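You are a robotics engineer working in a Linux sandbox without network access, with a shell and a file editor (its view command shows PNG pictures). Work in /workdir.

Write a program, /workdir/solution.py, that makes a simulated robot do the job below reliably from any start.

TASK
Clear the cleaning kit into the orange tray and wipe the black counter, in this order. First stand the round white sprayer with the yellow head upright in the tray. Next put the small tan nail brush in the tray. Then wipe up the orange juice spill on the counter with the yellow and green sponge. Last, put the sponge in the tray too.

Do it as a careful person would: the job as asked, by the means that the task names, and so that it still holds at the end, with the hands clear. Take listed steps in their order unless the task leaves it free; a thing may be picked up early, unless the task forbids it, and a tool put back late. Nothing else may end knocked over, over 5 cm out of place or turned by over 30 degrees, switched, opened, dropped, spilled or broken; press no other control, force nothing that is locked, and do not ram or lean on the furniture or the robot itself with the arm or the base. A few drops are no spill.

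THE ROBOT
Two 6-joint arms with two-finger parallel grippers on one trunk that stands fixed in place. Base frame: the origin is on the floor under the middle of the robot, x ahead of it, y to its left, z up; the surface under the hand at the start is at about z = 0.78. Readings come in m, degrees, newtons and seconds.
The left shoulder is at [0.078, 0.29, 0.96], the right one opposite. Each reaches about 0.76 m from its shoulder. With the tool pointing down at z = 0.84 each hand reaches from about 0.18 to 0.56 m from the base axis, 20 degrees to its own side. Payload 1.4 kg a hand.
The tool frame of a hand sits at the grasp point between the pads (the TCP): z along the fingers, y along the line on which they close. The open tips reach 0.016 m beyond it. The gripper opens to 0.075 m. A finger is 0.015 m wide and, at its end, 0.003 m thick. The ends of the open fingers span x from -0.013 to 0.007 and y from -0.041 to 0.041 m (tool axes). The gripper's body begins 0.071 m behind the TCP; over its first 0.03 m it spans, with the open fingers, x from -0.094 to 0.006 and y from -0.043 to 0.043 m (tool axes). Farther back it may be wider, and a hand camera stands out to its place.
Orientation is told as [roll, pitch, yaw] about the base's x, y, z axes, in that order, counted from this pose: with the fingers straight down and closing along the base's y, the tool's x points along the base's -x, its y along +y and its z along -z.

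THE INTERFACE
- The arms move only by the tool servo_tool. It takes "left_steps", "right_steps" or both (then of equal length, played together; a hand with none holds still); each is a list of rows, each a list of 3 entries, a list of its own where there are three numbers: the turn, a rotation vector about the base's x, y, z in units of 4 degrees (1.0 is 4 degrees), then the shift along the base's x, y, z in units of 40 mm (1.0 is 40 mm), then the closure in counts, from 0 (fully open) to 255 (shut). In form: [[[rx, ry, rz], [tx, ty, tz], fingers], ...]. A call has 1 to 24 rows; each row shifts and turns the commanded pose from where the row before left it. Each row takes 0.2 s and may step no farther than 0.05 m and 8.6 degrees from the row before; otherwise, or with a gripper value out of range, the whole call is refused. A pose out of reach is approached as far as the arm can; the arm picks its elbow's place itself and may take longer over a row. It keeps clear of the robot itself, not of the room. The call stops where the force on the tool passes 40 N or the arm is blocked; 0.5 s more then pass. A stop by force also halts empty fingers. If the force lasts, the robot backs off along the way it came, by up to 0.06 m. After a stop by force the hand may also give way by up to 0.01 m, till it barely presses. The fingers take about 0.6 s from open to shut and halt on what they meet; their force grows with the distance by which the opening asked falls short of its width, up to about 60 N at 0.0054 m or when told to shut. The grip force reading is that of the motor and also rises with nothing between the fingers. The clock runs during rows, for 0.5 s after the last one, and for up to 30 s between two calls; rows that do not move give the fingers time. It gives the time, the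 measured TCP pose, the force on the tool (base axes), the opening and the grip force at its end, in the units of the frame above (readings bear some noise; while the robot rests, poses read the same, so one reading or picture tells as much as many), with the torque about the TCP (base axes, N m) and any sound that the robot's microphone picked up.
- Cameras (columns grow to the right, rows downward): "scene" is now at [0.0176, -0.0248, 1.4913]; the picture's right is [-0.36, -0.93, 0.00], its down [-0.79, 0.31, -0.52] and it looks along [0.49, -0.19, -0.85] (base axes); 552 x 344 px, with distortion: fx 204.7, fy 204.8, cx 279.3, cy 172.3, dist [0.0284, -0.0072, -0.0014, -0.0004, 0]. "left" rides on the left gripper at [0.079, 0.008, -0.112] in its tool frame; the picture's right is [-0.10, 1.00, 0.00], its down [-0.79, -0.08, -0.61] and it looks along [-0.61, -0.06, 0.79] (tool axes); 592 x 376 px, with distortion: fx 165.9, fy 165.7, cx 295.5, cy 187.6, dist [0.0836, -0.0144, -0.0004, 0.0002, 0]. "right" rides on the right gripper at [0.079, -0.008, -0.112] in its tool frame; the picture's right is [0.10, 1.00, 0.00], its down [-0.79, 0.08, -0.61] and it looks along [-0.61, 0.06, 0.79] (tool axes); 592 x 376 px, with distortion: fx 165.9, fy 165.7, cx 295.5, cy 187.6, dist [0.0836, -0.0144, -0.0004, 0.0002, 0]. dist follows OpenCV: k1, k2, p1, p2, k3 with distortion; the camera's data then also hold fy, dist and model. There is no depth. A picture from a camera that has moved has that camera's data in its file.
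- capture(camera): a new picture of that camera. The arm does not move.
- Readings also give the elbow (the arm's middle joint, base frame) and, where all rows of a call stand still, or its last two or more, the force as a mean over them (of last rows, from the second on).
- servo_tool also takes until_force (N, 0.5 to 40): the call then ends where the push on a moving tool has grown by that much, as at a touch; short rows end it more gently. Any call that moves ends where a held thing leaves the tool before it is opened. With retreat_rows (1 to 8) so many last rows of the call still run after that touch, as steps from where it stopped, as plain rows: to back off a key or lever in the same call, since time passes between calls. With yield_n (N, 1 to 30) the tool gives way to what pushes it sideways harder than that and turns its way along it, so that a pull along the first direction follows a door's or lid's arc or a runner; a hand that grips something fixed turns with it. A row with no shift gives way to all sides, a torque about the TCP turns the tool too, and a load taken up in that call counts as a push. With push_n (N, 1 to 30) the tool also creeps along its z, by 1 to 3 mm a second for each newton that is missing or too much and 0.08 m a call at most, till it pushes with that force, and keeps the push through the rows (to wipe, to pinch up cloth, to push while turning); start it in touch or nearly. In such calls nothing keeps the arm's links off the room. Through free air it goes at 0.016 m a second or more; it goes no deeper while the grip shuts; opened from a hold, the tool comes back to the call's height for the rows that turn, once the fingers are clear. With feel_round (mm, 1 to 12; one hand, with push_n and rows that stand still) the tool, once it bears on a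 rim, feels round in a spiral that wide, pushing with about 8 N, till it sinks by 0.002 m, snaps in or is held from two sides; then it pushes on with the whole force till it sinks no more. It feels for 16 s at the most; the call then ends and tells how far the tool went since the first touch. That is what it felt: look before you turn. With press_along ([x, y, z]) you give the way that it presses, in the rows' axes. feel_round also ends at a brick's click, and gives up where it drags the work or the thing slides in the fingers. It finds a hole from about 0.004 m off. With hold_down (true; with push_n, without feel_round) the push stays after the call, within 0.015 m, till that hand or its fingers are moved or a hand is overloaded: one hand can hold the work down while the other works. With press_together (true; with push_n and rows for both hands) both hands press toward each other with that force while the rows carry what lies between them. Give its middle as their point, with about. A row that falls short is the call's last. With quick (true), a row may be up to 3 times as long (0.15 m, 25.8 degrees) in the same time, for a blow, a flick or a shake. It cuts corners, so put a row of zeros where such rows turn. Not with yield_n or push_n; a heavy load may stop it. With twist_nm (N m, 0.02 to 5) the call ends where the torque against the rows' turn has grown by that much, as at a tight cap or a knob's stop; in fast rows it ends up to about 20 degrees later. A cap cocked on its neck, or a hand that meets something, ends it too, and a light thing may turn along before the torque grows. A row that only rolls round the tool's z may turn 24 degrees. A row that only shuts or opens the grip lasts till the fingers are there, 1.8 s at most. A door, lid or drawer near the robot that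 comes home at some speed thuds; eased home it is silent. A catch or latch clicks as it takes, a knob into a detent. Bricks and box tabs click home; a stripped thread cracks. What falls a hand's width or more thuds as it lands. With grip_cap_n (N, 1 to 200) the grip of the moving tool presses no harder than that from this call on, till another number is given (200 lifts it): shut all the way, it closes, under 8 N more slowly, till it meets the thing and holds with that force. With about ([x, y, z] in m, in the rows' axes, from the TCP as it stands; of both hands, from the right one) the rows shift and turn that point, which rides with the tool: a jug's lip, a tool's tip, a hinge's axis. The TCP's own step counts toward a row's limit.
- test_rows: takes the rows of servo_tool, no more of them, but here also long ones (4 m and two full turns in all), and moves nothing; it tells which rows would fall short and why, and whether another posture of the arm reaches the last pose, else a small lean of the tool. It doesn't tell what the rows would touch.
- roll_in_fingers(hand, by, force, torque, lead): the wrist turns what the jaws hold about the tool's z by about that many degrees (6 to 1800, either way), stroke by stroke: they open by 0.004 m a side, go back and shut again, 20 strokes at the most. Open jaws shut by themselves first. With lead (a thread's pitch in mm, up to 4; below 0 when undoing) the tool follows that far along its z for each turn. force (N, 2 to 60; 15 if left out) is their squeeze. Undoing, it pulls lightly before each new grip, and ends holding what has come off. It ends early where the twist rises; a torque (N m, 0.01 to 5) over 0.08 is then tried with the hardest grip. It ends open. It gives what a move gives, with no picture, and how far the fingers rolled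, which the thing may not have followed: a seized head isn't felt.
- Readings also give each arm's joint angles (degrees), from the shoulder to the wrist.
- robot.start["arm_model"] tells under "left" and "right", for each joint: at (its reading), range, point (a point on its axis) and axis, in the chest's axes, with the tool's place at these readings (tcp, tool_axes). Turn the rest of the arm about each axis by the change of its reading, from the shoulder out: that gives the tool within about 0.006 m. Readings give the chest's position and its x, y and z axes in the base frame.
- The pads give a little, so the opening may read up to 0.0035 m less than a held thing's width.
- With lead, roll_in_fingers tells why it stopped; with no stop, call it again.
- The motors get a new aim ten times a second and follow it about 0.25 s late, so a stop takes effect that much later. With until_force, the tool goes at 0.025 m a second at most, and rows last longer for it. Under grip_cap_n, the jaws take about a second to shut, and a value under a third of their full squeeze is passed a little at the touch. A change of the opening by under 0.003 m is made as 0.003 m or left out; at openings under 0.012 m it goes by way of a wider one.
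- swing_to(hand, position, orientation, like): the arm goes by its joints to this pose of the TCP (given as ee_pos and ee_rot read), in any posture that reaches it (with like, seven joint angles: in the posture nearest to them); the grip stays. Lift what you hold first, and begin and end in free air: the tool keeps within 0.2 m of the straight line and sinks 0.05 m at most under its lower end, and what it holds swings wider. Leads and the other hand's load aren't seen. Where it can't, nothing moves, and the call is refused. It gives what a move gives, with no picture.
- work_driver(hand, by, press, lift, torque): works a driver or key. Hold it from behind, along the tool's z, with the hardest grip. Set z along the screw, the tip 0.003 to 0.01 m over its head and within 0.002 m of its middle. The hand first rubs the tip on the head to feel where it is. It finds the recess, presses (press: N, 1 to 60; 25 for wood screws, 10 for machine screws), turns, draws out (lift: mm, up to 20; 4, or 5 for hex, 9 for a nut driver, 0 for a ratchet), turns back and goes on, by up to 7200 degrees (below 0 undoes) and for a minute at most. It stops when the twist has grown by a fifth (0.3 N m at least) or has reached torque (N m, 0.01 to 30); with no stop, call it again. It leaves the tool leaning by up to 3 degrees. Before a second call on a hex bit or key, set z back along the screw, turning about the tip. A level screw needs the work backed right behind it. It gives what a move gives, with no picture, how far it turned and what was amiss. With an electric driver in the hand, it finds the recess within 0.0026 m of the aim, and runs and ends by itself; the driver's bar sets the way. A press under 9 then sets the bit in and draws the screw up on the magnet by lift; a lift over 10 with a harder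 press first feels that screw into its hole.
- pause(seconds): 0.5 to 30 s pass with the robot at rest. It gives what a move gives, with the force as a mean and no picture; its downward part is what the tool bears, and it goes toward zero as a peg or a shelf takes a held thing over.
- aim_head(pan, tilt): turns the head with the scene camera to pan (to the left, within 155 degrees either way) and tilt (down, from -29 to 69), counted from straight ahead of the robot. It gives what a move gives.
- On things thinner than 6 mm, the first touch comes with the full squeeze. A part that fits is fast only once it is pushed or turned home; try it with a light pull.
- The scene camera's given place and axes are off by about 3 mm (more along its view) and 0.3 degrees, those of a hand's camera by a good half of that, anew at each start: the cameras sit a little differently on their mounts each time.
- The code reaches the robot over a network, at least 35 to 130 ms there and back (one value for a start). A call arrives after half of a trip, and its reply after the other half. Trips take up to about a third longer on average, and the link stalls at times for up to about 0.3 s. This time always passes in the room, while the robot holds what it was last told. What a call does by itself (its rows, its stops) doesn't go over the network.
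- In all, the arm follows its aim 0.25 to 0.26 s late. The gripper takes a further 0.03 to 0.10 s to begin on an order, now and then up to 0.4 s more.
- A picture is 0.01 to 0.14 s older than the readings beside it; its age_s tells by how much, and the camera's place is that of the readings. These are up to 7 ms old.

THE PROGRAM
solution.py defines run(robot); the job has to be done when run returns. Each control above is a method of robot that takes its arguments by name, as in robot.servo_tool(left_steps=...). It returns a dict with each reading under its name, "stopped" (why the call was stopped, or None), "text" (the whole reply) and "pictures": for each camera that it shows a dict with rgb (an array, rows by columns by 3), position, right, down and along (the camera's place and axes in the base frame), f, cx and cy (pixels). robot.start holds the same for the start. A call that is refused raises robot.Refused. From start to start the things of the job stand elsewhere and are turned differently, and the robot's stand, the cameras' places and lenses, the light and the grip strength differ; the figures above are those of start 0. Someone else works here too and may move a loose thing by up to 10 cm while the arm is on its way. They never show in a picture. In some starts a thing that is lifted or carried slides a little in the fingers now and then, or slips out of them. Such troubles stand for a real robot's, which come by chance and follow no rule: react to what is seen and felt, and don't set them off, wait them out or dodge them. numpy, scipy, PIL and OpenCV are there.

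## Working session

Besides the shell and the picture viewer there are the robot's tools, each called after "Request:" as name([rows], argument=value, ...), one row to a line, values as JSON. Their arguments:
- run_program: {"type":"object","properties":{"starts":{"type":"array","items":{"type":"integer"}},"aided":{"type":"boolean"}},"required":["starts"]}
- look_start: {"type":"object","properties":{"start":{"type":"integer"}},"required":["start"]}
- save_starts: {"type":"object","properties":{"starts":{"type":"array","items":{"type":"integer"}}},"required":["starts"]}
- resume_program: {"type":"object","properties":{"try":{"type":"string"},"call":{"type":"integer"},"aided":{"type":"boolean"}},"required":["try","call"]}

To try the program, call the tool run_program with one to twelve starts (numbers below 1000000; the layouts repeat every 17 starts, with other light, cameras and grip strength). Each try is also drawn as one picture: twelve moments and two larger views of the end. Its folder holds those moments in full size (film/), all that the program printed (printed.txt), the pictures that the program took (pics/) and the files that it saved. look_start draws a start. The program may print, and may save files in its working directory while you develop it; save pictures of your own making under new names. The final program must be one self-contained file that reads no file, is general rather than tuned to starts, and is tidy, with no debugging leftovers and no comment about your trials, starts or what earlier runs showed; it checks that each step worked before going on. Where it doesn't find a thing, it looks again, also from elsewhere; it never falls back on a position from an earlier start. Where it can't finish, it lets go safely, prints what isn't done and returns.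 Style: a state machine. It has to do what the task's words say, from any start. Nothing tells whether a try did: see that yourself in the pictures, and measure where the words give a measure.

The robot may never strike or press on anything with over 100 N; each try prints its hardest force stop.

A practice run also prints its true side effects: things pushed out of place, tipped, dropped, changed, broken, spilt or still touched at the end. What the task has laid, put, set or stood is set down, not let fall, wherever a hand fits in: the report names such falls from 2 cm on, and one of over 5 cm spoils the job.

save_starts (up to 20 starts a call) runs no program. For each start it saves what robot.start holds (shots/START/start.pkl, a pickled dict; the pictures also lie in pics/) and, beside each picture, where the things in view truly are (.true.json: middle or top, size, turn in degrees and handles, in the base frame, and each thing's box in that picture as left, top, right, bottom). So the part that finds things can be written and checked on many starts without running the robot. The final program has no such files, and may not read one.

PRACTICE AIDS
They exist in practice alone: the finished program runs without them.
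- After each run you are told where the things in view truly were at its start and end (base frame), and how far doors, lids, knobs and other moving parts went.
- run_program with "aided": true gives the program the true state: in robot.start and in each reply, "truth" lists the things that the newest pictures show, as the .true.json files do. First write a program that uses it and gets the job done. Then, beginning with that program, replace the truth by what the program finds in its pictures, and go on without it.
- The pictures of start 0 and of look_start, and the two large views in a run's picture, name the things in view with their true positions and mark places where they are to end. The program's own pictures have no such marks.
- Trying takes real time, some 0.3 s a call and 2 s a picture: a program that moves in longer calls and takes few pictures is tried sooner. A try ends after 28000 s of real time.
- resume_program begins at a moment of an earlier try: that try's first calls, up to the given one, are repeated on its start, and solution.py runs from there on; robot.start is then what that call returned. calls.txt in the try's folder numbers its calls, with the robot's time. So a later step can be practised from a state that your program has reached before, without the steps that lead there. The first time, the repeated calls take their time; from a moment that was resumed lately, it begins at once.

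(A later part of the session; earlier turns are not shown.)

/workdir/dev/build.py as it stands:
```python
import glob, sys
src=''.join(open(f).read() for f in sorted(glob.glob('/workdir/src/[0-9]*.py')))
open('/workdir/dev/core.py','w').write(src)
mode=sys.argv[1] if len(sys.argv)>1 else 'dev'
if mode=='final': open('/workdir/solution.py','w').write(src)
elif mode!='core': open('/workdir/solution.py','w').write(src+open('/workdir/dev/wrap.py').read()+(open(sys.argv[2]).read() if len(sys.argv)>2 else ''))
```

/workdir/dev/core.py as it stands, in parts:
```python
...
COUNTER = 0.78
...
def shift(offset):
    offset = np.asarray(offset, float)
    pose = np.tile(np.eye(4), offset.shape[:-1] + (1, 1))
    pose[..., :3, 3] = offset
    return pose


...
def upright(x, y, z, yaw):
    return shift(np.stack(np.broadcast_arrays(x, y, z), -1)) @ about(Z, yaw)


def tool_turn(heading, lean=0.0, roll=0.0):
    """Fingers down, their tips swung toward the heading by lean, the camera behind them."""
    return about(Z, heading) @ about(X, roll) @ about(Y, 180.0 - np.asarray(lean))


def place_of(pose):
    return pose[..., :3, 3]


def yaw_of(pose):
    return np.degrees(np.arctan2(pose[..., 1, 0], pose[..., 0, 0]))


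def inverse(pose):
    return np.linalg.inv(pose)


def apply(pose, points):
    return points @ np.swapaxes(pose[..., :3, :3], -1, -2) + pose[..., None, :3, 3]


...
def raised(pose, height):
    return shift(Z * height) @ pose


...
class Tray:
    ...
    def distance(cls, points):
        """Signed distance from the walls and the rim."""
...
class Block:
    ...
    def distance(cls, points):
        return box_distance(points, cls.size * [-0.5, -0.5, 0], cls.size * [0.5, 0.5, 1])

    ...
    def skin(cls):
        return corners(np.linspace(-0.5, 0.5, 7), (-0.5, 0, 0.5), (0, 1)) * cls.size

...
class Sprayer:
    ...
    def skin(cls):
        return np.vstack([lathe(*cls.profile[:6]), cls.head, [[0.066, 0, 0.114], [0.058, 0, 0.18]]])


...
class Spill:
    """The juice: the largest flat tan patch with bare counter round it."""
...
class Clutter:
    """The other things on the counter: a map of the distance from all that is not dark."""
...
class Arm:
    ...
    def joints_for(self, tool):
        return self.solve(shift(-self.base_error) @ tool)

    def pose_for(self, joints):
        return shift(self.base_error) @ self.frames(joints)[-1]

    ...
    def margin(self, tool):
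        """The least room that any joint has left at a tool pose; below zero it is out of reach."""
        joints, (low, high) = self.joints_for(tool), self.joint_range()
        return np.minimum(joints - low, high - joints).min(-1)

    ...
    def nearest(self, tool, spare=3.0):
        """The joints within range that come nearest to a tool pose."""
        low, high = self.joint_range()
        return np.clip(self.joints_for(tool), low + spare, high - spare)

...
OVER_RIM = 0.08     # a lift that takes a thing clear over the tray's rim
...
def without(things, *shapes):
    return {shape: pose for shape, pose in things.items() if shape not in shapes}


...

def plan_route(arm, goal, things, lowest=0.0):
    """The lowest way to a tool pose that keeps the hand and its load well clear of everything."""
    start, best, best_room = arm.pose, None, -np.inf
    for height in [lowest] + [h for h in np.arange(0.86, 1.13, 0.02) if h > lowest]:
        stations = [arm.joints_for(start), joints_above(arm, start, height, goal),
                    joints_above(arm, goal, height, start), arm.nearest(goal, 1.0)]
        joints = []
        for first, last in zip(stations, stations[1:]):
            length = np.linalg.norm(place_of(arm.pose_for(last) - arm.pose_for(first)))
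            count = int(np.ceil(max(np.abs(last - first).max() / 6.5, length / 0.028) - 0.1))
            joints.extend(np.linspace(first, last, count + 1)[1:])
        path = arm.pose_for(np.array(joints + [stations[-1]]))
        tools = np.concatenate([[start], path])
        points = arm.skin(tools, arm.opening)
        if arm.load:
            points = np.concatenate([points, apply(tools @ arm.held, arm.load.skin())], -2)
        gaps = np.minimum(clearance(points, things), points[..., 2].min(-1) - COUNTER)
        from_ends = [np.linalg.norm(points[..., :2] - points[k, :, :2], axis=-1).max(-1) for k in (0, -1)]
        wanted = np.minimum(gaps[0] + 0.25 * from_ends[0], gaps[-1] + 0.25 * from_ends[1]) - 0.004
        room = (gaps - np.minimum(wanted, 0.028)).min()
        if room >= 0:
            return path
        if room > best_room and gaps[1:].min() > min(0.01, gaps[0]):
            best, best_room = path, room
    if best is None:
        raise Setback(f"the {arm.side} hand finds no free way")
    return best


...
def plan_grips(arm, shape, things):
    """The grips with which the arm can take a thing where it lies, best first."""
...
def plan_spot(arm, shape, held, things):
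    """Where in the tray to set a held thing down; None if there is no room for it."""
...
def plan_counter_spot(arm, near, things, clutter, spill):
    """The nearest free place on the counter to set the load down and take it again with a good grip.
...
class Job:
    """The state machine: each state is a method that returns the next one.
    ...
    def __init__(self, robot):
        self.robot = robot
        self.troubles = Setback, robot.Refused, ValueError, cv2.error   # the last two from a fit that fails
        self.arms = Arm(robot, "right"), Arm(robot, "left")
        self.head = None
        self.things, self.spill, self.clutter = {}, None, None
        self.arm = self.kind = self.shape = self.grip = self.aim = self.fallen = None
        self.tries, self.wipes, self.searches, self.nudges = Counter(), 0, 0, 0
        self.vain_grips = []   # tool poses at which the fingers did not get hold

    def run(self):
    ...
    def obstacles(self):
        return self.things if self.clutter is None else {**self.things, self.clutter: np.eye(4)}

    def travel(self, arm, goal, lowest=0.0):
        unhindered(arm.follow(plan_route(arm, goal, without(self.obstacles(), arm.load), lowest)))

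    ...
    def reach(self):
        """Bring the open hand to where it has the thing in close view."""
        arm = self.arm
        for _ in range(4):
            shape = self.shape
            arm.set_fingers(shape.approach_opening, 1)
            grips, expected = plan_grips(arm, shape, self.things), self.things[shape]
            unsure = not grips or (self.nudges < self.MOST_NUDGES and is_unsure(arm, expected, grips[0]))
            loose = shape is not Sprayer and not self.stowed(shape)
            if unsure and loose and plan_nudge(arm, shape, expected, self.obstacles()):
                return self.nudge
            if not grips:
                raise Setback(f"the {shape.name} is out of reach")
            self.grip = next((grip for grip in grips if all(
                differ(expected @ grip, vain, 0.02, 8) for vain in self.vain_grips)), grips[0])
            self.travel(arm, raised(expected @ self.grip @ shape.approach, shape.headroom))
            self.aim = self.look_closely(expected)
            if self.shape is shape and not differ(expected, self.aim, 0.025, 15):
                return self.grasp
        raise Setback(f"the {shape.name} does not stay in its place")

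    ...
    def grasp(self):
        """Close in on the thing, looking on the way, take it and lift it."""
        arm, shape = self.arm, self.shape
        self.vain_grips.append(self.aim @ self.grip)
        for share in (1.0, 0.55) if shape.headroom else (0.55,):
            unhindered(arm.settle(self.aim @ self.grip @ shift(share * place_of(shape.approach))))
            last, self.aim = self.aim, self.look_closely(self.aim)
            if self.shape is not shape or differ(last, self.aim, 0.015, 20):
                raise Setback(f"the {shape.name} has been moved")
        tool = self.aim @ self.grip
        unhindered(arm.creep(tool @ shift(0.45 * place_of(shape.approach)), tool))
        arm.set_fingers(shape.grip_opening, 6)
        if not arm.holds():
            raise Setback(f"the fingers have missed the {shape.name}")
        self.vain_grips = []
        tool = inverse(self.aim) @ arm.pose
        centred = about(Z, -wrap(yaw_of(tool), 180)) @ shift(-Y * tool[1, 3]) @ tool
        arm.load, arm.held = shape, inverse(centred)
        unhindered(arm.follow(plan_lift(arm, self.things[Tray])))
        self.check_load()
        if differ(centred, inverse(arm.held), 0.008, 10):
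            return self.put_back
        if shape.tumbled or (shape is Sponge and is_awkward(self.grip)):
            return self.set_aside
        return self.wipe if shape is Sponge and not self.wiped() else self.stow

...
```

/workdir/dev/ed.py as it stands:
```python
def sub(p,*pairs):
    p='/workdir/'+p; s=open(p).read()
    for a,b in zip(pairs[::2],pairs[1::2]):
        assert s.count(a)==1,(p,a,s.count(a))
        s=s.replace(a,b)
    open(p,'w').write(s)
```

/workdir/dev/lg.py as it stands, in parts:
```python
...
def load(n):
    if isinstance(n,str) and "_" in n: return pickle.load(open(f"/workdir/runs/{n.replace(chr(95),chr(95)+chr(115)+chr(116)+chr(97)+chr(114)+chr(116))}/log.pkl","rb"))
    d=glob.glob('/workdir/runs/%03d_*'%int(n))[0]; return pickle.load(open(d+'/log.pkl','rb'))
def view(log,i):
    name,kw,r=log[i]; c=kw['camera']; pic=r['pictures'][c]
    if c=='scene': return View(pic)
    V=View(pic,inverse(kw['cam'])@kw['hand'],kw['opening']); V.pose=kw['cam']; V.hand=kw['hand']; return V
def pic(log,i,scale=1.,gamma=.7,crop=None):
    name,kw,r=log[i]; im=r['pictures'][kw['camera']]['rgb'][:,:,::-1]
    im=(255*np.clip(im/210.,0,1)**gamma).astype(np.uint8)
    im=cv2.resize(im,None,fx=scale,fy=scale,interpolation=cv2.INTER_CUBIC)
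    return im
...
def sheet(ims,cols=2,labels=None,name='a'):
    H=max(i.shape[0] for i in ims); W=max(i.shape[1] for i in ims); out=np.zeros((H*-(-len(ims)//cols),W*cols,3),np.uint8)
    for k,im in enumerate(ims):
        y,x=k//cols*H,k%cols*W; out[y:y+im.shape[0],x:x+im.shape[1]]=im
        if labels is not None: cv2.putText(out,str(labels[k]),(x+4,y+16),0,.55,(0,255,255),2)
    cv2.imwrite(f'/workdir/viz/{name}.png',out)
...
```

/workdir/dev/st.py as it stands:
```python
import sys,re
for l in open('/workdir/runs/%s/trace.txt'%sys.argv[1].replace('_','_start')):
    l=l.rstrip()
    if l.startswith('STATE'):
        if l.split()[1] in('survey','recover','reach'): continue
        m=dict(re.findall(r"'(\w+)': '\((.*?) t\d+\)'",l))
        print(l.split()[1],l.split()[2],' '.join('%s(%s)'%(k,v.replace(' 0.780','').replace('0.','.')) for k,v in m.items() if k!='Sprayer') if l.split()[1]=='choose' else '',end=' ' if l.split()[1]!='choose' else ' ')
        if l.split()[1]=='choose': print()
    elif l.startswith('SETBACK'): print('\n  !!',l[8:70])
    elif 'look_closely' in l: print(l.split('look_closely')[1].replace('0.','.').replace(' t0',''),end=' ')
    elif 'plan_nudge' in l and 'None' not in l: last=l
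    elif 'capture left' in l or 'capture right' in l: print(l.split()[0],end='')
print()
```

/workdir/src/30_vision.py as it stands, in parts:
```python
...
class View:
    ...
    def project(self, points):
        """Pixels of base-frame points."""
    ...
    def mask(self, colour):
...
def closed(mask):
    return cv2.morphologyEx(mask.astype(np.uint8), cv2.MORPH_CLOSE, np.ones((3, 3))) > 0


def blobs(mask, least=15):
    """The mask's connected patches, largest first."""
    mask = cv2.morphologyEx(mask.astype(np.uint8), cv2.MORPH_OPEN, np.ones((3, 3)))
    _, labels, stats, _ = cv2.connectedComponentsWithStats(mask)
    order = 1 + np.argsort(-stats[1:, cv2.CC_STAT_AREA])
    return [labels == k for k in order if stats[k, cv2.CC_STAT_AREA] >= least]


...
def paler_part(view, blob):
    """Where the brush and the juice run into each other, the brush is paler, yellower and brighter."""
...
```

View /workdir/viz/a.png

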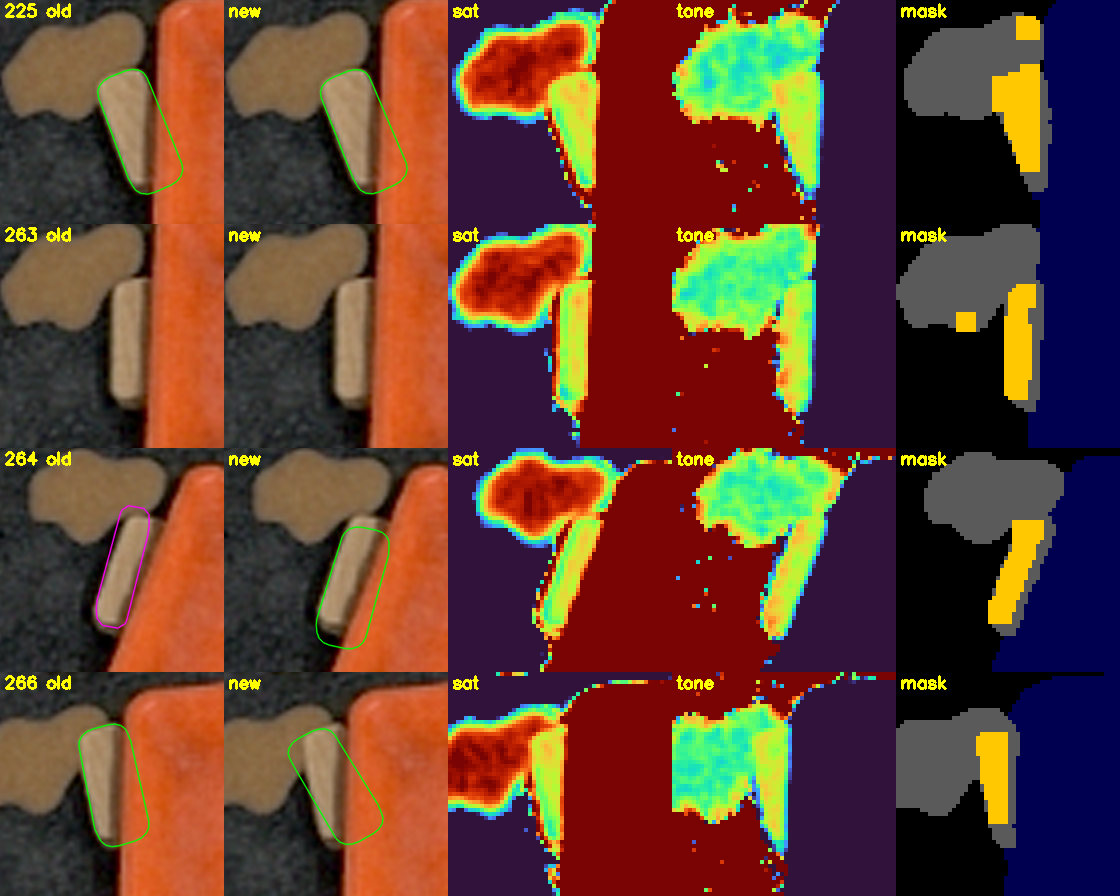

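```bash
cd /workdir/dev && cat wrap.py; cat mk.py; cat x_state.py; cat t86.py
```

```text
# ================================================================ DEV WRAPPER
import pickle, traceback, time
np.set_printoptions(precision=4, suppress=True, linewidth=200)
_TRACE = []


def trace(*a):
    _TRACE.append(" ".join(map(str, a)))


class Logged:
    def __init__(self, robot):
        self._robot, self.start, self.Refused = robot, robot.start, robot.Refused
        self.log = [("start", {}, robot.start)]

    def __getattr__(self, name):
        def call(**kw):
            reply = getattr(self._robot, name)(**kw)
            self.log.append((name, kw, reply))
            n = len(self.log) - 1
            if name == "capture":
                trace(f"  #{n} capture {kw['camera']}")
            else:
                side = "left" if "left_steps" in kw else "right" if "right_steps" in kw else kw.get("hand", "left")
                extra = [l for l in reply["text"].split("\n") if not any(l.startswith(k) for k in ("time_s", "left_", "right_", "chest", "head")) and "joints allow" not in l]
                opts = {k: v for k, v in kw.items() if not k.endswith("steps")}
                trace(f"  #{n} t{reply.get('time_s')} {name[:5]} {side[0]} x{len(kw.get(side + '_steps', []))} {opts or ''}", *(reply.get(side + k) for k in ("_ee_pos", "_ee_rot", "_wrist_force", "_opening", "_grip_force")), reply.get("stopped") or "", extra or "")
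            return reply
        return call


def _wrapped(inner):
    def run(robot):
        logged = Logged(robot)
        try:
            inner(logged)
        except Exception:
            print(traceback.format_exc())
        finally:
            trace("cpu", time.process_time())
            pickle.dump(logged.log, open("log.pkl", "wb"))
            open("trace.txt", "w").write("\n".join(_TRACE) + "\n")
    return run


if "run" in globals():
    run = _wrapped(run)


_look = Arm.look


def _logged_look(self):
    view = _look(self)
    log = getattr(self.robot, "log", None)
    if log is not None:
        log[-1][1].update(cam=view.pose.copy(), hand=self.pose, opening=self.opening, errors=(self.joint_error, self.base_error), load=self.load and self.load.__name__, held=getattr(self, "held", None))
    return view


Arm.look = _logged_look


def tilt_of(pose):
    return np.degrees(np.arccos(np.clip(pose[..., 2, 2], -1, 1)))


def _short(p):
    return None if p is None else "(%.3f %.3f %.3f y%.0f t%.0f)" % (*place_of(p), yaw_of(p), tilt_of(p))


def _state(name):
    inner = getattr(Job, name)

    def state(self):
        log = self.robot.log
        snap = dict(things={k.__name__: v for k, v in self.things.items()}, shape=self.shape and self.shape.__name__, grip=self.grip, aim=self.aim, side=self.arm and self.arm.side,
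                    arms={a.side: dict(joint_error=a.joint_error, base_error=a.base_error, closure=a.closure, load=a.load and a.load.__name__, held=a.held, calibrated=a.calibrated, read_pose=a.read_pose, opening=a.opening, grip_force=a.grip_force) for a in self.arms},
                    spill=self.spill and dict(vars(self.spill)), clutter=self.clutter and dict(vars(self.clutter)))
        log[-1][1].setdefault("states", []).append((name, snap))
        trace("STATE", name, snap["shape"], {k: _short(v) for k, v in snap["things"].items()}, "juice", self.spill and len(self.spill.juice), "cpu %.1f" % time.process_time())
        try:
            return inner(self)
        except Setback as e:
            trace("SETBACK", e)
            raise
    state.__name__ = name
    setattr(Job, name, state)


for _n in "survey search choose nudge calibrate reach grasp put_back set_aside wipe inspect stow recover give_up finish right_it".split():
    if hasattr(Job, _n):
        _state(_n)


def _traced(owner, name, show):
    inner = owner[name] if isinstance(owner, dict) else getattr(owner, name)

    def f(*a, **k):
        out = inner(*a, **k)
        trace("   ", name, show(out, *a))
        return out
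    if isinstance(owner, dict):
        owner[name] = f
    else:
        setattr(owner, name, f)


_traced(globals(), "find_held", lambda o, v, s, t, h: None if o is None else difference(inverse(h), inverse(o)))
_traced(globals(), "plan_spot", lambda o, *a: _short(o))
_traced(globals(), "plan_counter_spot", lambda o, *a: _short(o))
_traced(globals(), "plan_strokes", lambda o, *a: [[_short(e) for e in s] for s in o])
_traced(globals(), "plan_grips", lambda o, *a: o and "lean %.0f roll %.0f yaw %.0f" % (*np.degrees(np.arcsin(o[0][:2, 2])), yaw_of(o[0])))
_traced(globals(), "find_tray", lambda o, *a: _short(o))
_traced(globals(), "sponge_lies_flat", lambda o, *a: o)
_traced(globals(), "plan_nudge", lambda o, *a: o and [_short(p) for p in o])
_traced(Job, "look_closely", lambda o, j, e: j.shape.__name__ + _short(o))
_traced(Arm, "calibrate", lambda o, a, *r: (o, a.joint_error, a.base_error))


_settle = Arm.settle


def _logged_settle(self, goal, *a, **k):
    _GOAL.append(goal)
    try:
        return _settle(self, goal, *a, **k)
    finally:
        _GOAL.pop()


_GOAL = []
Arm.settle = _logged_settle
_move = Arm.move


def _logged_move(self, goal, *a, **k):
    out = _move(self, goal, *a, **k)
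    _TRACE[-1] += " err " + " ".join("%.1f" % v for v in 1000 * place_of(inverse(goal) @ self.pose))
    return out


Arm.move = _logged_move
_creep = Arm.creep


def _looking_creep(self, *a, **k):
    out = _creep(self, *a, **k)
    self.look()
    return out


Arm.creep = _looking_creep
"""mk.py RUN CALL extra.py : build a dev solution that resumes RUN at CALL with the job's state restored."""
import sys,base64,pickle,subprocess; sys.path.insert(0,'/workdir/dev')
subprocess.run(['python3','/workdir/dev/build.py','core'])
from lg import *
log=load(sys.argv[1]); n=int(sys.argv[2])
name,snap=[s for e in log[:n+1] for s in e[1].get('states',[])][-1]
print('state',name,[ (i,s[0]) for i,e in enumerate(log) for s in e[1].get('states',[])])
blob=base64.b85encode(__import__('zlib').compress(pickle.dumps(snap))).decode()
open('/workdir/dev/_tmp.py','w').write(f'''
import base64,zlib
def restore(robot):
    s=pickle.loads(zlib.decompress(base64.b85decode({blob!r})))
    readings=robot.pause(seconds=0.5); robot.start=dict(readings,pictures={{c:robot.capture(camera=c)['pictures'][c] for c in ('left','right')}})
    J=Job(robot); G=globals(); J.things={{G[k]:v for k,v in s['things'].items()}}; J.shape=s['shape'] and G[s['shape']]; J.grip,J.aim=s['grip'],s['aim']; J.kind=J.shape and [k for k in (Sprayer,Brush,Sponge) if issubclass(J.shape,k)][0]
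    for a in J.arms:
        d=s['arms'][a.side]
        a.joint_error,a.base_error,a.closure,a.held,a.calibrated=d['joint_error'],d['base_error'],d['closure'],d['held'],d['calibrated']; a.load=d['load'] and G[d['load']]
        if a.side==s['side']: J.arm=a
    if s['spill']:
        J.spill=Spill.__new__(Spill); vars(J.spill).update(s['spill']); J.clutter=Clutter.__new__(Clutter); vars(J.clutter).update(s['clutter'])
    return J,{name!r}
'''+open(sys.argv[3]).read())
subprocess.run(['python3','/workdir/dev/build.py','dev','/workdir/dev/_tmp.py'])

@_wrapped
def run(robot):
    J, state = restore(robot)
    state, n = getattr(J, state), 0
    while state is not None:
        try:
            state = state()
        except (Setback, robot.Refused) as e:
            print("Setback", state.__name__, e); n += 1
            state = J.recover if n < 8 else J.give_up
from lg import *
import core
for run in sys.argv[1:]:
    log=load(run)
    class R: start=log[0][2]
    for i,e in enumerate(log):
        for n,s in e[1].get('states',[]):
            if n!='reach' or s['shape']=='Sprayer': continue
            arm=Arm(R,s['side']); vars(arm).update(s['arms'][s['side']]); shape=getattr(core,s['shape'])
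            T={getattr(core,k):v for k,v in s['things'].items()}
            g=plan_grips(arm,shape,T)
            print(run,i,s['shape'],np.round(place_of(T[shape])[:2],3),round(yaw_of(T[shape])),len(g),g and "lean %.0f roll %.0f x %.3f" % (*np.degrees(np.arcsin(g[0][:2, 2])),g[0][0,3]),g and is_unsure(arm,T[shape],g[0]))
```

```bash
cd /workdir/dev && cat > t93.py <<'E'
from lg import *
import core,os
def job_at(log,s):
    class R: start=log[0][2]; Refused=Exception
    J=Job(R); J.things={getattr(core,k):v for k,v in s['things'].items()}; J.aim=s['aim']; J.grip=s['grip']; J.shape=s['shape'] and getattr(core,s['shape'])
    for a in J.arms:
        vars(a).update(s['arms'][a.side]); a.load=a.load and getattr(core,a.load)
        if a.side==s['side']: J.arm=a
    if s['spill']:
        J.spill=Spill.__new__(Spill); vars(J.spill).update(s['spill']); J.clutter=Clutter.__new__(Clutter); vars(J.clutter).update(s['clutter'])
    return J
if __name__=='__main__':
  for run in sys.argv[1:]:
    log=load(run)
    for i,e in enumerate(log):
        for n,s in e[1].get('states',[]):
            if n!='set_aside' or 'On' not in s['shape']: continue
            J=job_at(log,s); arm=J.arm
            spot=plan_counter_spot(arm,J.aim,J.things,J.clutter,J.spill); goal=raised(spot@inverse(arm.held),.03)
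            obs=without(J.obstacles(),arm.load); path=plan_route(arm,goal,obs)
            under=apply(path@arm.held,arm.load.skin())[...,2].min(-1)-COUNTER
            print(run,i,s['shape'],place_of(J.aim)[:2].round(3),round(yaw_of(J.aim)),'->',place_of(spot)[:2].round(3),round(yaw_of(spot)),'rows',len(path),'top %.3f'%under.max(),'j',arm.joints_for(arm.pose).round(),arm.joints_for(goal).round())
            direct=arm.pose_for(np.linspace(arm.joints_for(arm.pose),arm.joints_for(goal),9))
            pts=np.concatenate([arm.skin(direct,arm.opening),apply(direct@arm.held,arm.load.skin())],-2)
            print('    counter',(pts[...,2].min(-1)-COUNTER).round(3))
            for k,p in obs.items(): 
                g=k.distance(apply(inverse(p),pts)).min(-1)
                if g.min()<.03: print('   ',getattr(k,'name','clutter'),g.round(3))
E
python3 t93.py 046_119005 045_108004 025_3003
```

```text
046_119005 167 BrushOnSide [0.446 0.197] 35 -> [0.46  0.267] -55 rows 23 top 0.113 j [ 9. 38. 85. 57. 90. 44.] [ 32.  34. 140. -45. 151. -54.]
    counter [ 0.022 -0.015 -0.041 -0.056 -0.059 -0.05  -0.03  -0.003  0.027]
    tray [0.087 0.071 0.088 0.078 0.06  0.046 0.036 0.03  0.033]
046_119005 227 BrushOnSide [0.442 0.199] 36 -> [0.453 0.292] -39 rows 23 top 0.113 j [12. 31. 96. 47. 97. 48.] [ 30.  34. 138. -37. 154. -46.]
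    counter [ 0.024 -0.005 -0.027 -0.038 -0.041 -0.034 -0.019  0.003  0.027]
045_108004 110 BrushOnSide [0.307 0.218] -40 -> [0.438 0.391] -40 rows 22 top 0.092 j [ 24.   4. 133.  34.  86. -15.] [ 19.  32. 153. -62. 144. -59.]
    counter [ 0.02  -0.004 -0.019 -0.026 -0.025 -0.018 -0.005  0.011  0.028]
    tray [0.014 0.025 0.023 0.011 0.01  0.021 0.03  0.042 0.044]
045_108004 139 BrushOnSide [0.436 0.37 ] -41 -> [0.447 0.403] -41 rows 25 top 0.131 j [ -4.  33.  95.  53.  89. -44.] [ 18.  34. 145. -51. 152. -55.]
    counter [ 0.008 -0.016 -0.032 -0.04  -0.038 -0.029 -0.014  0.005  0.028]
    clutter [ 0.05   0.039  0.021  0.008  0.    -0.002  0.006  0.015  0.032]
045_108004 164 BrushOnBack [0.436 0.388] -42 -> [0.446 0.4  ] -42 rows 25 top 0.132 j [ -7.  33.  94.  53.  90. -49.] [ 17.  33. 146. -51. 149. -56.]
    counter [ 0.023 -0.002 -0.019 -0.028 -0.029 -0.022 -0.01   0.008  0.028]
    clutter [ 0.039  0.021  0.008 -0.006 -0.009 -0.006  0.006  0.018  0.035]
045_108004 189 BrushOnSide [0.433 0.386] -44 -> [0.445 0.398] -44 rows 26 top 0.133 j [ -6.  32.  95.  53.  90. -50.] [ 18.  34. 148. -57. 148. -59.]
    counter [ 0.023 -0.004 -0.022 -0.031 -0.032 -0.025 -0.012  0.006  0.027]
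    clutter [ 0.042  0.024  0.01  -0.003 -0.005 -0.001  0.008  0.022  0.039]
045_108004 209 BrushOnBack [0.498 0.435] 117 -> [0.483 0.45 ] -18 rows 26 top 0.112 j [-21.  41.  82.  58.  90.  95.] [  9.  43. 112.  -2. 160. -29.]
    counter [ 0.019 -0.01  -0.033 -0.049 -0.056 -0.05  -0.033 -0.006  0.028]
    sponge [0.11  0.1   0.084 0.096 0.086 0.079 0.063 0.034 0.027]
    clutter [0.035 0.038 0.034 0.025 0.023 0.027 0.023 0.025 0.03 ]
045_108004 245 BrushOnSide [0.454 0.512] -24 -> [0.461 0.527] -24 rows 26 top 0.133 j [-23.  47.  71.  63.  90. -47.] [ -3.  39. 131. -45. 148. -59.]
    counter [ 0.019 -0.004 -0.021 -0.028 -0.028 -0.022 -0.009  0.008  0.028]
    clutter [0.045 0.034 0.021 0.009 0.004 0.008 0.014 0.029 0.049]Traceback (most recent call last):
  File "/workdir/dev/t93.py", line 18, in <module>
    J=job_at(log,s); arm=J.arm
  File "/workdir/dev/t93.py", line 5, in job_at
    J=Job(R); J.things={getattr(core,k):v for k,v in s['things'].items()}; J.aim=s['aim']; J.grip=s['grip']; J.shape=s['shape'] and getattr(core,s['shape'])
  File "/workdir/dev/core.py", line 1473, in __init__
    self.arms = Arm(robot, "right"), Arm(robot, "left")
                ~~~^^^^^^^^^^^^^^^^
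  File "/workdir/dev/core.py", line 892, in __init__
    self.mount = inverse(self.read_pose) @ View(robot.start["pictures"][side]).pose
                                                ~~~~~~~~~~~~~~~~~~~~~~~^^^^^^
KeyError: 'right'
```

```bash
cd /workdir/dev && cp core.py core_old.py && python3 - <<'E'
from ed import sub
sub('src/50_plans.py',
'''def plan_route(arm, goal, things, lowest=0.0):
''',
'''def leg(arm, first, last):
    """Tool poses on the way from one set of joints to another, raised where that way sags."""
    length = np.linalg.norm(place_of(arm.pose_for(last) - arm.pose_for(first)))
    count = int(np.ceil(max(np.abs(last - first).max() / 6.5, length / 0.028) - 0.1))
    tools = arm.pose_for(np.linspace(first, last, count + 1))
    heights = tools[:, 2, 3]
    tools[:, 2, 3] = np.maximum(heights, np.linspace(heights[0], heights[-1], count + 1))
    return arm.pose_for(arm.nearest(tools, 0.0))[1:]


def plan_route(arm, goal, things, lowest=0.0):
''',
'''        joints = []
        for first, last in zip(stations, stations[1:]):
            length = np.linalg.norm(place_of(arm.pose_for(last) - arm.pose_for(first)))
            count = int(np.ceil(max(np.abs(last - first).max() / 6.5, length / 0.028) - 0.1))
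            joints.extend(np.linspace(first, last, count + 1)[1:])
        path = arm.pose_for(np.array(joints + [stations[-1]]))
''',
'''        legs = [leg(arm, first, last) for first, last in zip(stations, stations[1:])]
        path = np.concatenate(legs + [[arm.pose_for(stations[-1])]])
''')
sub('src/60_job.py',
'''            self.travel(arm, raised(expected @ self.grip @ shape.approach, shape.headroom))
''',
'''            self.vain_grips.append(expected @ self.grip)
            self.travel(arm, raised(expected @ self.grip @ shape.approach, shape.headroom))
''',
'''        self.vain_grips.append(self.aim @ self.grip)
''','',
'''        self.vain_grips = []   # tool poses at which the fingers did not get hold
''','''        self.vain_grips = []   # the tool poses tried since the fingers last got hold
''')
E
python3 build.py core; python3 t93.py 046_119005 045_108004 | grep rows
cat > t94.py <<'E'
"""old against new routes, for carries and parking"""
from t93 import *
import core_old
rows=[]
for d in sorted(glob.glob('/workdir/runs/04[56]_*')):
    log=pickle.load(open(d+'/log.pkl','rb'))
    for i,e in enumerate(log):
        for n,s in e[1].get('states',[]):
            if n not in('stow','survey','reach') or 'Tray' not in s['things'] or not s['side']: continue
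            J=job_at(log,s); arm=J.arm
            if n=='stow':
                spot=plan_spot(arm,arm.load,arm.held,J.things); goal=raised(spot@inverse(arm.held),OVER_RIM)
            elif n=='reach':
                g=plan_grips(arm,J.shape,J.things)
                if not g: continue
                goal=raised(J.things[J.shape]@g[0]@J.shape.approach,J.shape.headroom)
            else: goal=shift([0.25, -0.46 * arm.sign, 1.03]) @ tool_turn(-40.0 * arm.sign, 12.0)
            obs=without(J.obstacles(),arm.load); out=[]
            for f in (core_old.plan_route,plan_route):
                try: p=f(arm,goal,obs)
                except Exception as x: out+=[np.nan]*4; continue
                q=arm.joints_for(np.concatenate([[arm.pose],p]))
                out+=[p[:,2,3].max(),len(p),np.abs(np.diff(q,axis=0)).max(),arm.margin(p).min()]
            rows.append((n,s['shape'] or '',out))
for key in sorted({r[:2] for r in rows}):
    a=np.array([r[2] for r in rows if r[:2]==key]); print(key,len(a),'top',a[:,[0,4]].mean(0),'rows',a[:,[1,5]].mean(0),'max step',a[:,[2,6]].max(0),'margin',a[:,[3,7]].min(0))
E
python3 t94.py
```

```text
046_119005 167 BrushOnSide [0.446 0.197] 35 -> [0.46  0.267] -55 rows 21 top 0.073 j [ 9. 38. 85. 57. 90. 44.] [ 32.  34. 140. -45. 151. -54.]
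046_119005 227 BrushOnSide [0.442 0.199] 36 -> [0.453 0.292] -39 rows 18 top 0.053 j [12. 31. 96. 47. 97. 48.] [ 30.  34. 138. -37. 154. -46.]
045_108004 110 BrushOnSide [0.307 0.218] -40 -> [0.438 0.391] -40 rows 19 top 0.052 j [ 24.   4. 133.  34.  86. -15.] [ 19.  32. 153. -62. 144. -59.]
045_108004 139 BrushOnSide [0.436 0.37 ] -41 -> [0.447 0.403] -41 rows 23 top 0.091 j [ -4.  33.  95.  53.  89. -44.] [ 18.  34. 145. -51. 152. -55.]
045_108004 164 BrushOnBack [0.436 0.388] -42 -> [0.446 0.4  ] -42 rows 23 top 0.092 j [ -7.  33.  94.  53.  90. -49.] [ 17.  33. 146. -51. 149. -56.]
045_108004 189 BrushOnSide [0.433 0.386] -44 -> [0.445 0.398] -44 rows 23 top 0.093 j [ -6.  32.  95.  53.  90. -50.] [ 18.  34. 148. -57. 148. -59.]
045_108004 209 BrushOnBack [0.498 0.435] 117 -> [0.483 0.45 ] -18 rows 24 top 0.072 j [-21.  41.  82.  58.  90.  95.] [  9.  43. 112.  -2. 160. -29.]
045_108004 245 BrushOnSide [0.454 0.512] -24 -> [0.461 0.527] -24 rows 24 top 0.093 j [-23.  47.  71.  63.  90. -47.] [ -3.  39. 131. -45. 148. -59.]
('reach', 'Brush') 48 top [1.0006 1.0006] rows [13.7917 13.7917] max step [6.5234 6.5234] margin [7.4305 7.4305]
('reach', 'BrushOnBack') 2 top [1.0238 1.0238] rows [13. 13.] max step [6.1743 6.1743] margin [10.9715 10.9715]
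('reach', 'BrushOnSide') 2 top [1.0245 1.0245] rows [10.5 10.5] max step [5.5027 5.5027] margin [10.6334 10.6334]
('reach', 'Sponge') 31 top [1.028 1.028] rows [16.5161 16.5161] max step [6.5286 6.5286] margin [6.9028 6.9028]
('reach', 'Sprayer') 24 top [1.0242 1.0208] rows [24.8333 24.8333] max step [6.6658 6.6658] margin [1. 1.]
('stow', 'Brush') 27 top [0.9065 0.9065] rows [16.8889 16.8889] max step [6.8192 6.9407] margin [9.2236 9.2236]
('stow', 'Sponge') 23 top [0.9113 0.9113] rows [17.3478 17.3478] max step [6.4976 6.4976] margin [1.     0.5106]
('stow', 'Sprayer') 24 top [1.0562 1.0495] rows [17.0833 16.7917] max step [6.5715 6.5715] margin [1. 1.]
('survey', 'Brush') 43 top [1.03 1.03] rows [15.9767 15.9767] max step [6.5531 7.8977] margin [3.1629 3.1629]
('survey', 'BrushOnBack') 2 top [1.03 1.03] rows [16. 16.] max step [6.4768 9.2416] margin [10.5781 10.5781]
('survey', 'BrushOnSide') 10 top [1.0304 1.0304] rows [14.4 14.5] max step [6.4904 9.8626] margin [3.7747 3.7747]
('survey', 'Sponge') 32 top [1.03 1.03] rows [17.6562 17.6562] max step [6.3046 7.3531] margin [5.5718 5.5718]
('survey', 'Sprayer') 24 top [1.03 1.03] rows [16.125 16.125] max step [6.3695 6.3695] margin [7.5486 7.5486]
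```

```bash
cd /workdir && sed -n 66,76p runs/046_start119005/calls.txt | cut -c1-120; python3 dev/mk.py 046_119005 70 dev/x_state.py | cut -c1-400
```

```text
66 85.7 s servo_tool
67 85.7 s capture
68 89.5 s servo_tool
69 91.2 s servo_tool
70 93.0 s servo_tool
71 96.3 s servo_tool
72 96.4 s capture
73 98.9 s servo_tool
74 102.3 s servo_tool
75 102.3 s capture
76 104.1 s servo_tool
state survey [(0, 'survey'), (4, 'choose'), (4, 'calibrate'), (12, 'reach'), (15, 'grasp'), (28, 'stow'), (38, 'survey'), (40, 'choose'), (40, 'calibrate'), (47, 'reach'), (56, 'grasp'), (67, 'stow'), (68, 'recover'), (70, 'survey'), (72, 'choose'), (72, 'reach'), (81, 'recover'), (83, 'survey'), (85, 'choose'), (85, 'reach'), (94, 'recover'), (96, 'survey'), (98, 'choose'), (98, 'reach'), (107, '
```

Request:
resume_program(try="046_start119005", call=70)

```text
start 119005: the program ran to its end; ended at 369 s after 160 calls; force stops 0; side effects: nailbrush tipped; sponge was laid on the spill, not wiped over it; nail brush was let fall 4 cm into its place; picture: runs/047_start119005/film.png
truly, at the start (base frame, m): water sprayer middle [0.41, -0.32, 0.851], turned -90.0 degrees; tray top [0.414, -0.068, 0.784], turned -98.0 degrees; nail brush middle [0.328, 0.16, 0.797], turned -142.0 degrees; sponge middle [0.618, 0.197, 0.796]; red trigger middle [0.41, -0.281, 0.924], turned to -0.0 degrees (shut 0.0, open 20.0); yellow spray head middle [0.41, -0.304, 0.88], turned -90.0 degrees; orange tray middle [0.414, -0.068, 0.809], turned -98.0 degrees; checked cloth middle [0.628, -0.234, 0.792], its own corners [[0.675, -0.173, 0.781], [0.551, -0.145, 0.781], [0.556, -0.331, 0.781], [0.668, -0.293, 0.781]], 52% lying open; empty soap carton middle [0.606, 0.334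, 0.797], turned -104.0 degrees; red-striped cloth middle [0.665, -0.035, 0.781], its own corners [[0.554, 0.054, 0.782], [0.565, -0.139, 0.782], [0.775, -0.12, 0.781], [0.762, 0.07, 0.782]], 97% lying open; top counter drawer middle [0.504, 0.315, 0.63], slid to 0.0 (shut 0.0, open 0.42)
truly, at the end (base frame, m): water sprayer middle [0.439, -0.136, 0.855], turned -148.0 degrees; tray top [0.414, -0.068, 0.784], turned -98.0 degrees; nail brush middle [0.509, 0.114, 0.797], turned -144.0 degrees; sponge middle [0.618, 0.197, 0.796]; yellow spray head middle [0.453, -0.127, 0.884], turned -148.0 degrees; red trigger middle [0.472, -0.115, 0.928], turned to -0.0 degrees (shut 0.0, open 20.0); laundry capsule middle [0.591, 0.483, 0.794], turned 4.0 degrees; laundry capsule middle [0.589, 0.526, 0.794], turned -2.0 degrees; capsule box middle [0.62, 0.505, 0.8], turned -90.0 degrees
truly, parts that move: red trigger turns from 0 (shut) to 20 (open) degrees: -0 at the start, -0 to -0 on the way, -0 at the end; top counter drawer slides from 0 (shut) to 420 (open) mm: 0 at the start, 0 to 0 on the way, 0 at the end; bathroom cleaner trigger turns from 0 (shut) to 20 (open) degrees: -0 at the start, -0 to -0 on the way, -0 at the end
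Setback set_aside stopped in row 4 (left hand): the held thing left the tool; the commanded pose is now the measured one
Setback reach the nail brush is not where it was
Setback reach the nail brush is not where it was
Setback reach the nail brush is not where it was
Setback grasp the fingers have missed the nail brush
Setback reach the nail brush is not where it was
Setback reach the nail brush is not where it was
Setback reach the nail brush is not where it was
Not done: put the nail brush in the tray; wipe up the juice; put the sponge in the tray
```

```bash
cd /workdir && python3 dev/st.py 047_119005 | cut -c1-330; grep -n "plan_counter_spot\|left the tool" runs/047_start119005/trace.txt | cut -c1-200
```

```text
#2#3choose Brush Tray(.419 -.072 y82) Brush(.441 .209 y-158) Sponge(.625 .195 y136) 
#9 BrushOnSide(.444 .198 .780 y34) #12 BrushOnSide(.445 .198 .780 y35) grasp BrushOnSide  #14 BrushOnSide(.446 .197 .780 y35) #21#24set_aside BrushOnSide  
  !! stopped in row 4 (left hand): the held thing left the tool; th
search BrushOnSide  #39#41#43#46#48#50#54#56#58#60#62#64search BrushOnSide  #77#79#81#84#86#88#92#94#96#98#100#102choose BrushOnSide Tray(.419 -.073 y82) Brush(.460 .131 y166) Sponge(.626 .194 y135) 
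#108
  !! the nail brush is not where it was
choose Brush Tray(.419 -.073 y82) Brush(.454 .133 y162) Sponge(.626 .194 y136) 
#115
  !! the nail brush is not where it was
choose Brush Tray(.419 -.073 y82) Brush(.459 .132 y163) Sponge(.626 .194 y135) 
#122
  !! the nail brush is not where it was
choose Brush Tray(.419 -.073 y82) Brush(.459 .133 y166) Sponge(.625 .194 y135) 
#129 Brush(.459 .133 .780 y166) grasp Brush  #131 Brush(.459 .133 .780 y166) #137
  !! the fingers have missed the nail brush
choose Brush Tray(.419 -.072 y82) Brush(.454 .133 y160) Sponge(.625 .194 y135) 
#145
  !! the nail brush is not where it was
choose Brush Tray(.419 -.073 y82) Brush(.459 .132 y166) Sponge(.625 .194 y135) 
#152
  !! the nail brush is not where it was
choose Brush Tray(.419 -.072 y82) Brush(.459 .133 y165) Sponge(.625 .194 y135) 
#159
  !! the nail brush is not where it was
give_up Brush  
38:    plan_counter_spot (0.460 0.267 0.794 y-55 t72)
39:  #25 t121.4 servo l x24  [0.4446, 0.212, 0.8878] [-0.5, -3.0, 29.6] [-3.1, 1.4, -0.7] 0.0 41.4 stopped in row 4 (left hand): the held thing left the tool; the commanded pose is now the measured on
40:SETBACK stopped in row 4 (left hand): the held thing left the tool; the commanded pose is now the measured one
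```

View /workdir/runs/047_start119005/film.png

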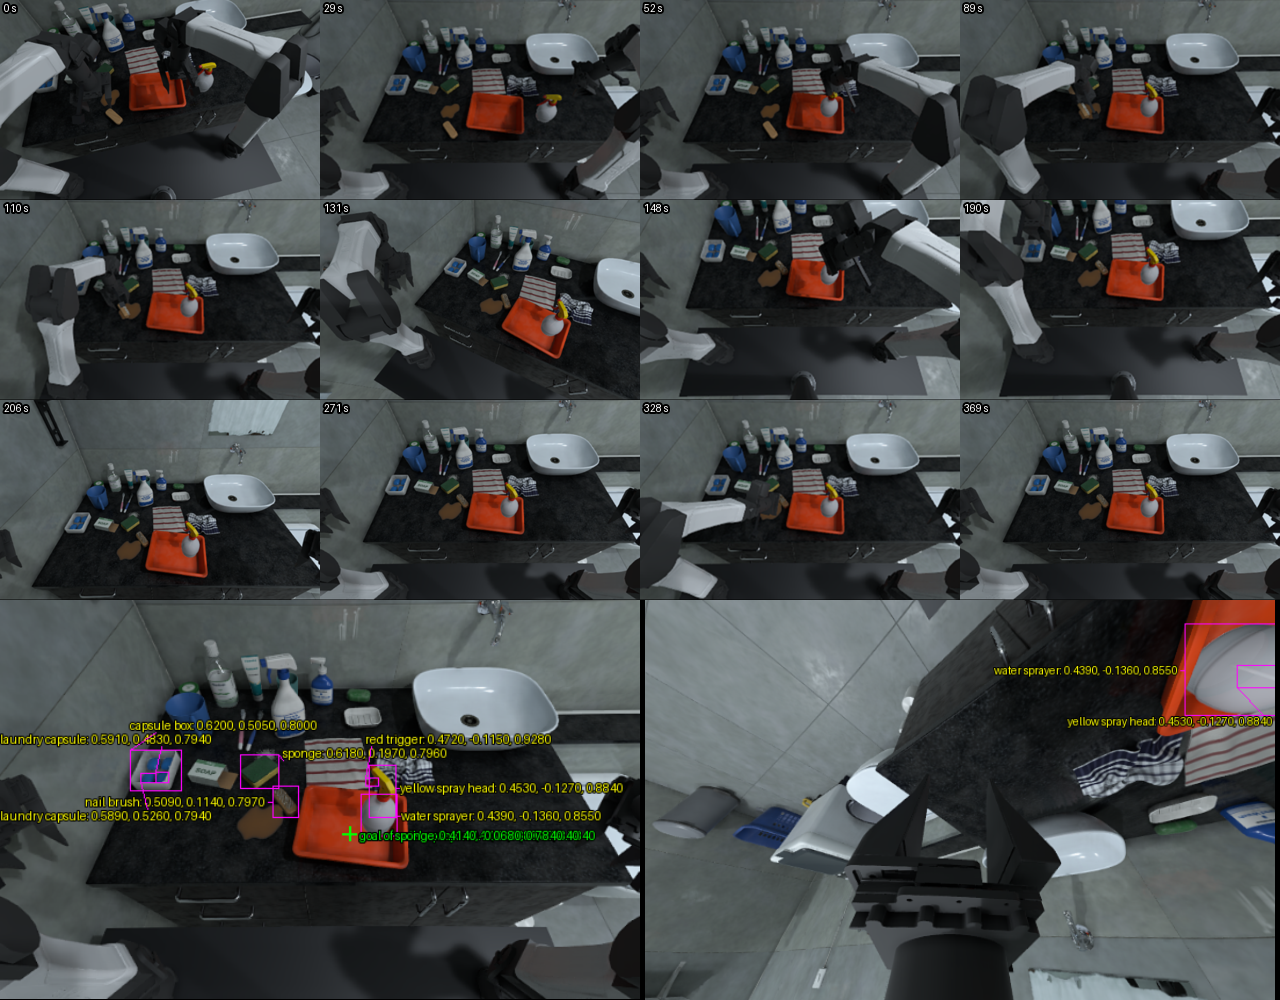

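```bash
cd /workdir/dev && cat > t95.py <<'E'
from lg import *
log=load('047_119005'); ref=upright(.511,.114,COUNTER,-144)
ims=[];L=[]
for i,e in enumerate(log):
    if i>26 and e[0]=='capture' and i in (29,31,35,37,54,56,58,105,108,115,129,131):
        V=view(log,i); half=30 if e[1]['camera']=='scene' else 85; s=110/half; c=V.project(place_of(ref)[None]+0.02*Z)[0]
        cr=lambda a: cv2.getRectSubPix(cv2.resize(a,None,fx=s,fy=s,interpolation=cv2.INTER_NEAREST),(220,220),tuple(map(float,c*s)))
        m=np.zeros(V.value.shape+(3,),np.uint8); m[V.hidden]=(80,0,0)
        for blob in blobs(closed(V.mask('tan')),30)[:3]:
            m[blob]=(90,90,90); m[paler_part(V,blob)]=(0,200,255)
        g=lambda a,lo,hi: cv2.applyColorMap((255*np.clip((a-lo)/(hi-lo),0,1)).astype(np.uint8),cv2.COLORMAP_TURBO)
        ims+=[cv2.getRectSubPix(pic(log,i,s),(220,220),tuple(map(float,c*s))),cr(g(V.hue-30*V.saturation,0,20)),cr(m)]; L+=[i,'','']
print([(i,e[1]['camera']) for i,e in enumerate(log) if e[0]=='capture'])
sheet(ims,6,L)
E
python3 t95.py
```

```text
[(2, 'left'), (3, 'right'), (6, 'scene'), (9, 'left'), (12, 'left'), (14, 'left'), (21, 'left'), (24, 'left'), (29, 'scene'), (31, 'scene'), (33, 'scene'), (35, 'scene'), (37, 'scene'), (39, 'right'), (41, 'right'), (43, 'right'), (46, 'right'), (48, 'right'), (50, 'right'), (54, 'left'), (56, 'left'), (58, 'left'), (60, 'left'), (62, 'left'), (64, 'left'), (67, 'scene'), (69, 'scene'), (71, 'scene'), (73, 'scene'), (75, 'scene'), (77, 'right'), (79, 'right'), (81, 'right'), (84, 'right'), (86, 'right'), (88, 'right'), (92, 'left'), (94, 'left'), (96, 'left'), (98, 'left'), (100, 'left'), (102, 'left'), (105, 'scene'), (108, 'left'), (112, 'scene'), (115, 'left'), (119, 'scene'), (122, 'left'), (126, 'scene'), (129, 'left'), (131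, 'left'), (137, 'left'), (142, 'scene'), (145, 'left'), (149, 'scene'), (152, 'left'), (156, 'scene'), (159, 'left')]
```

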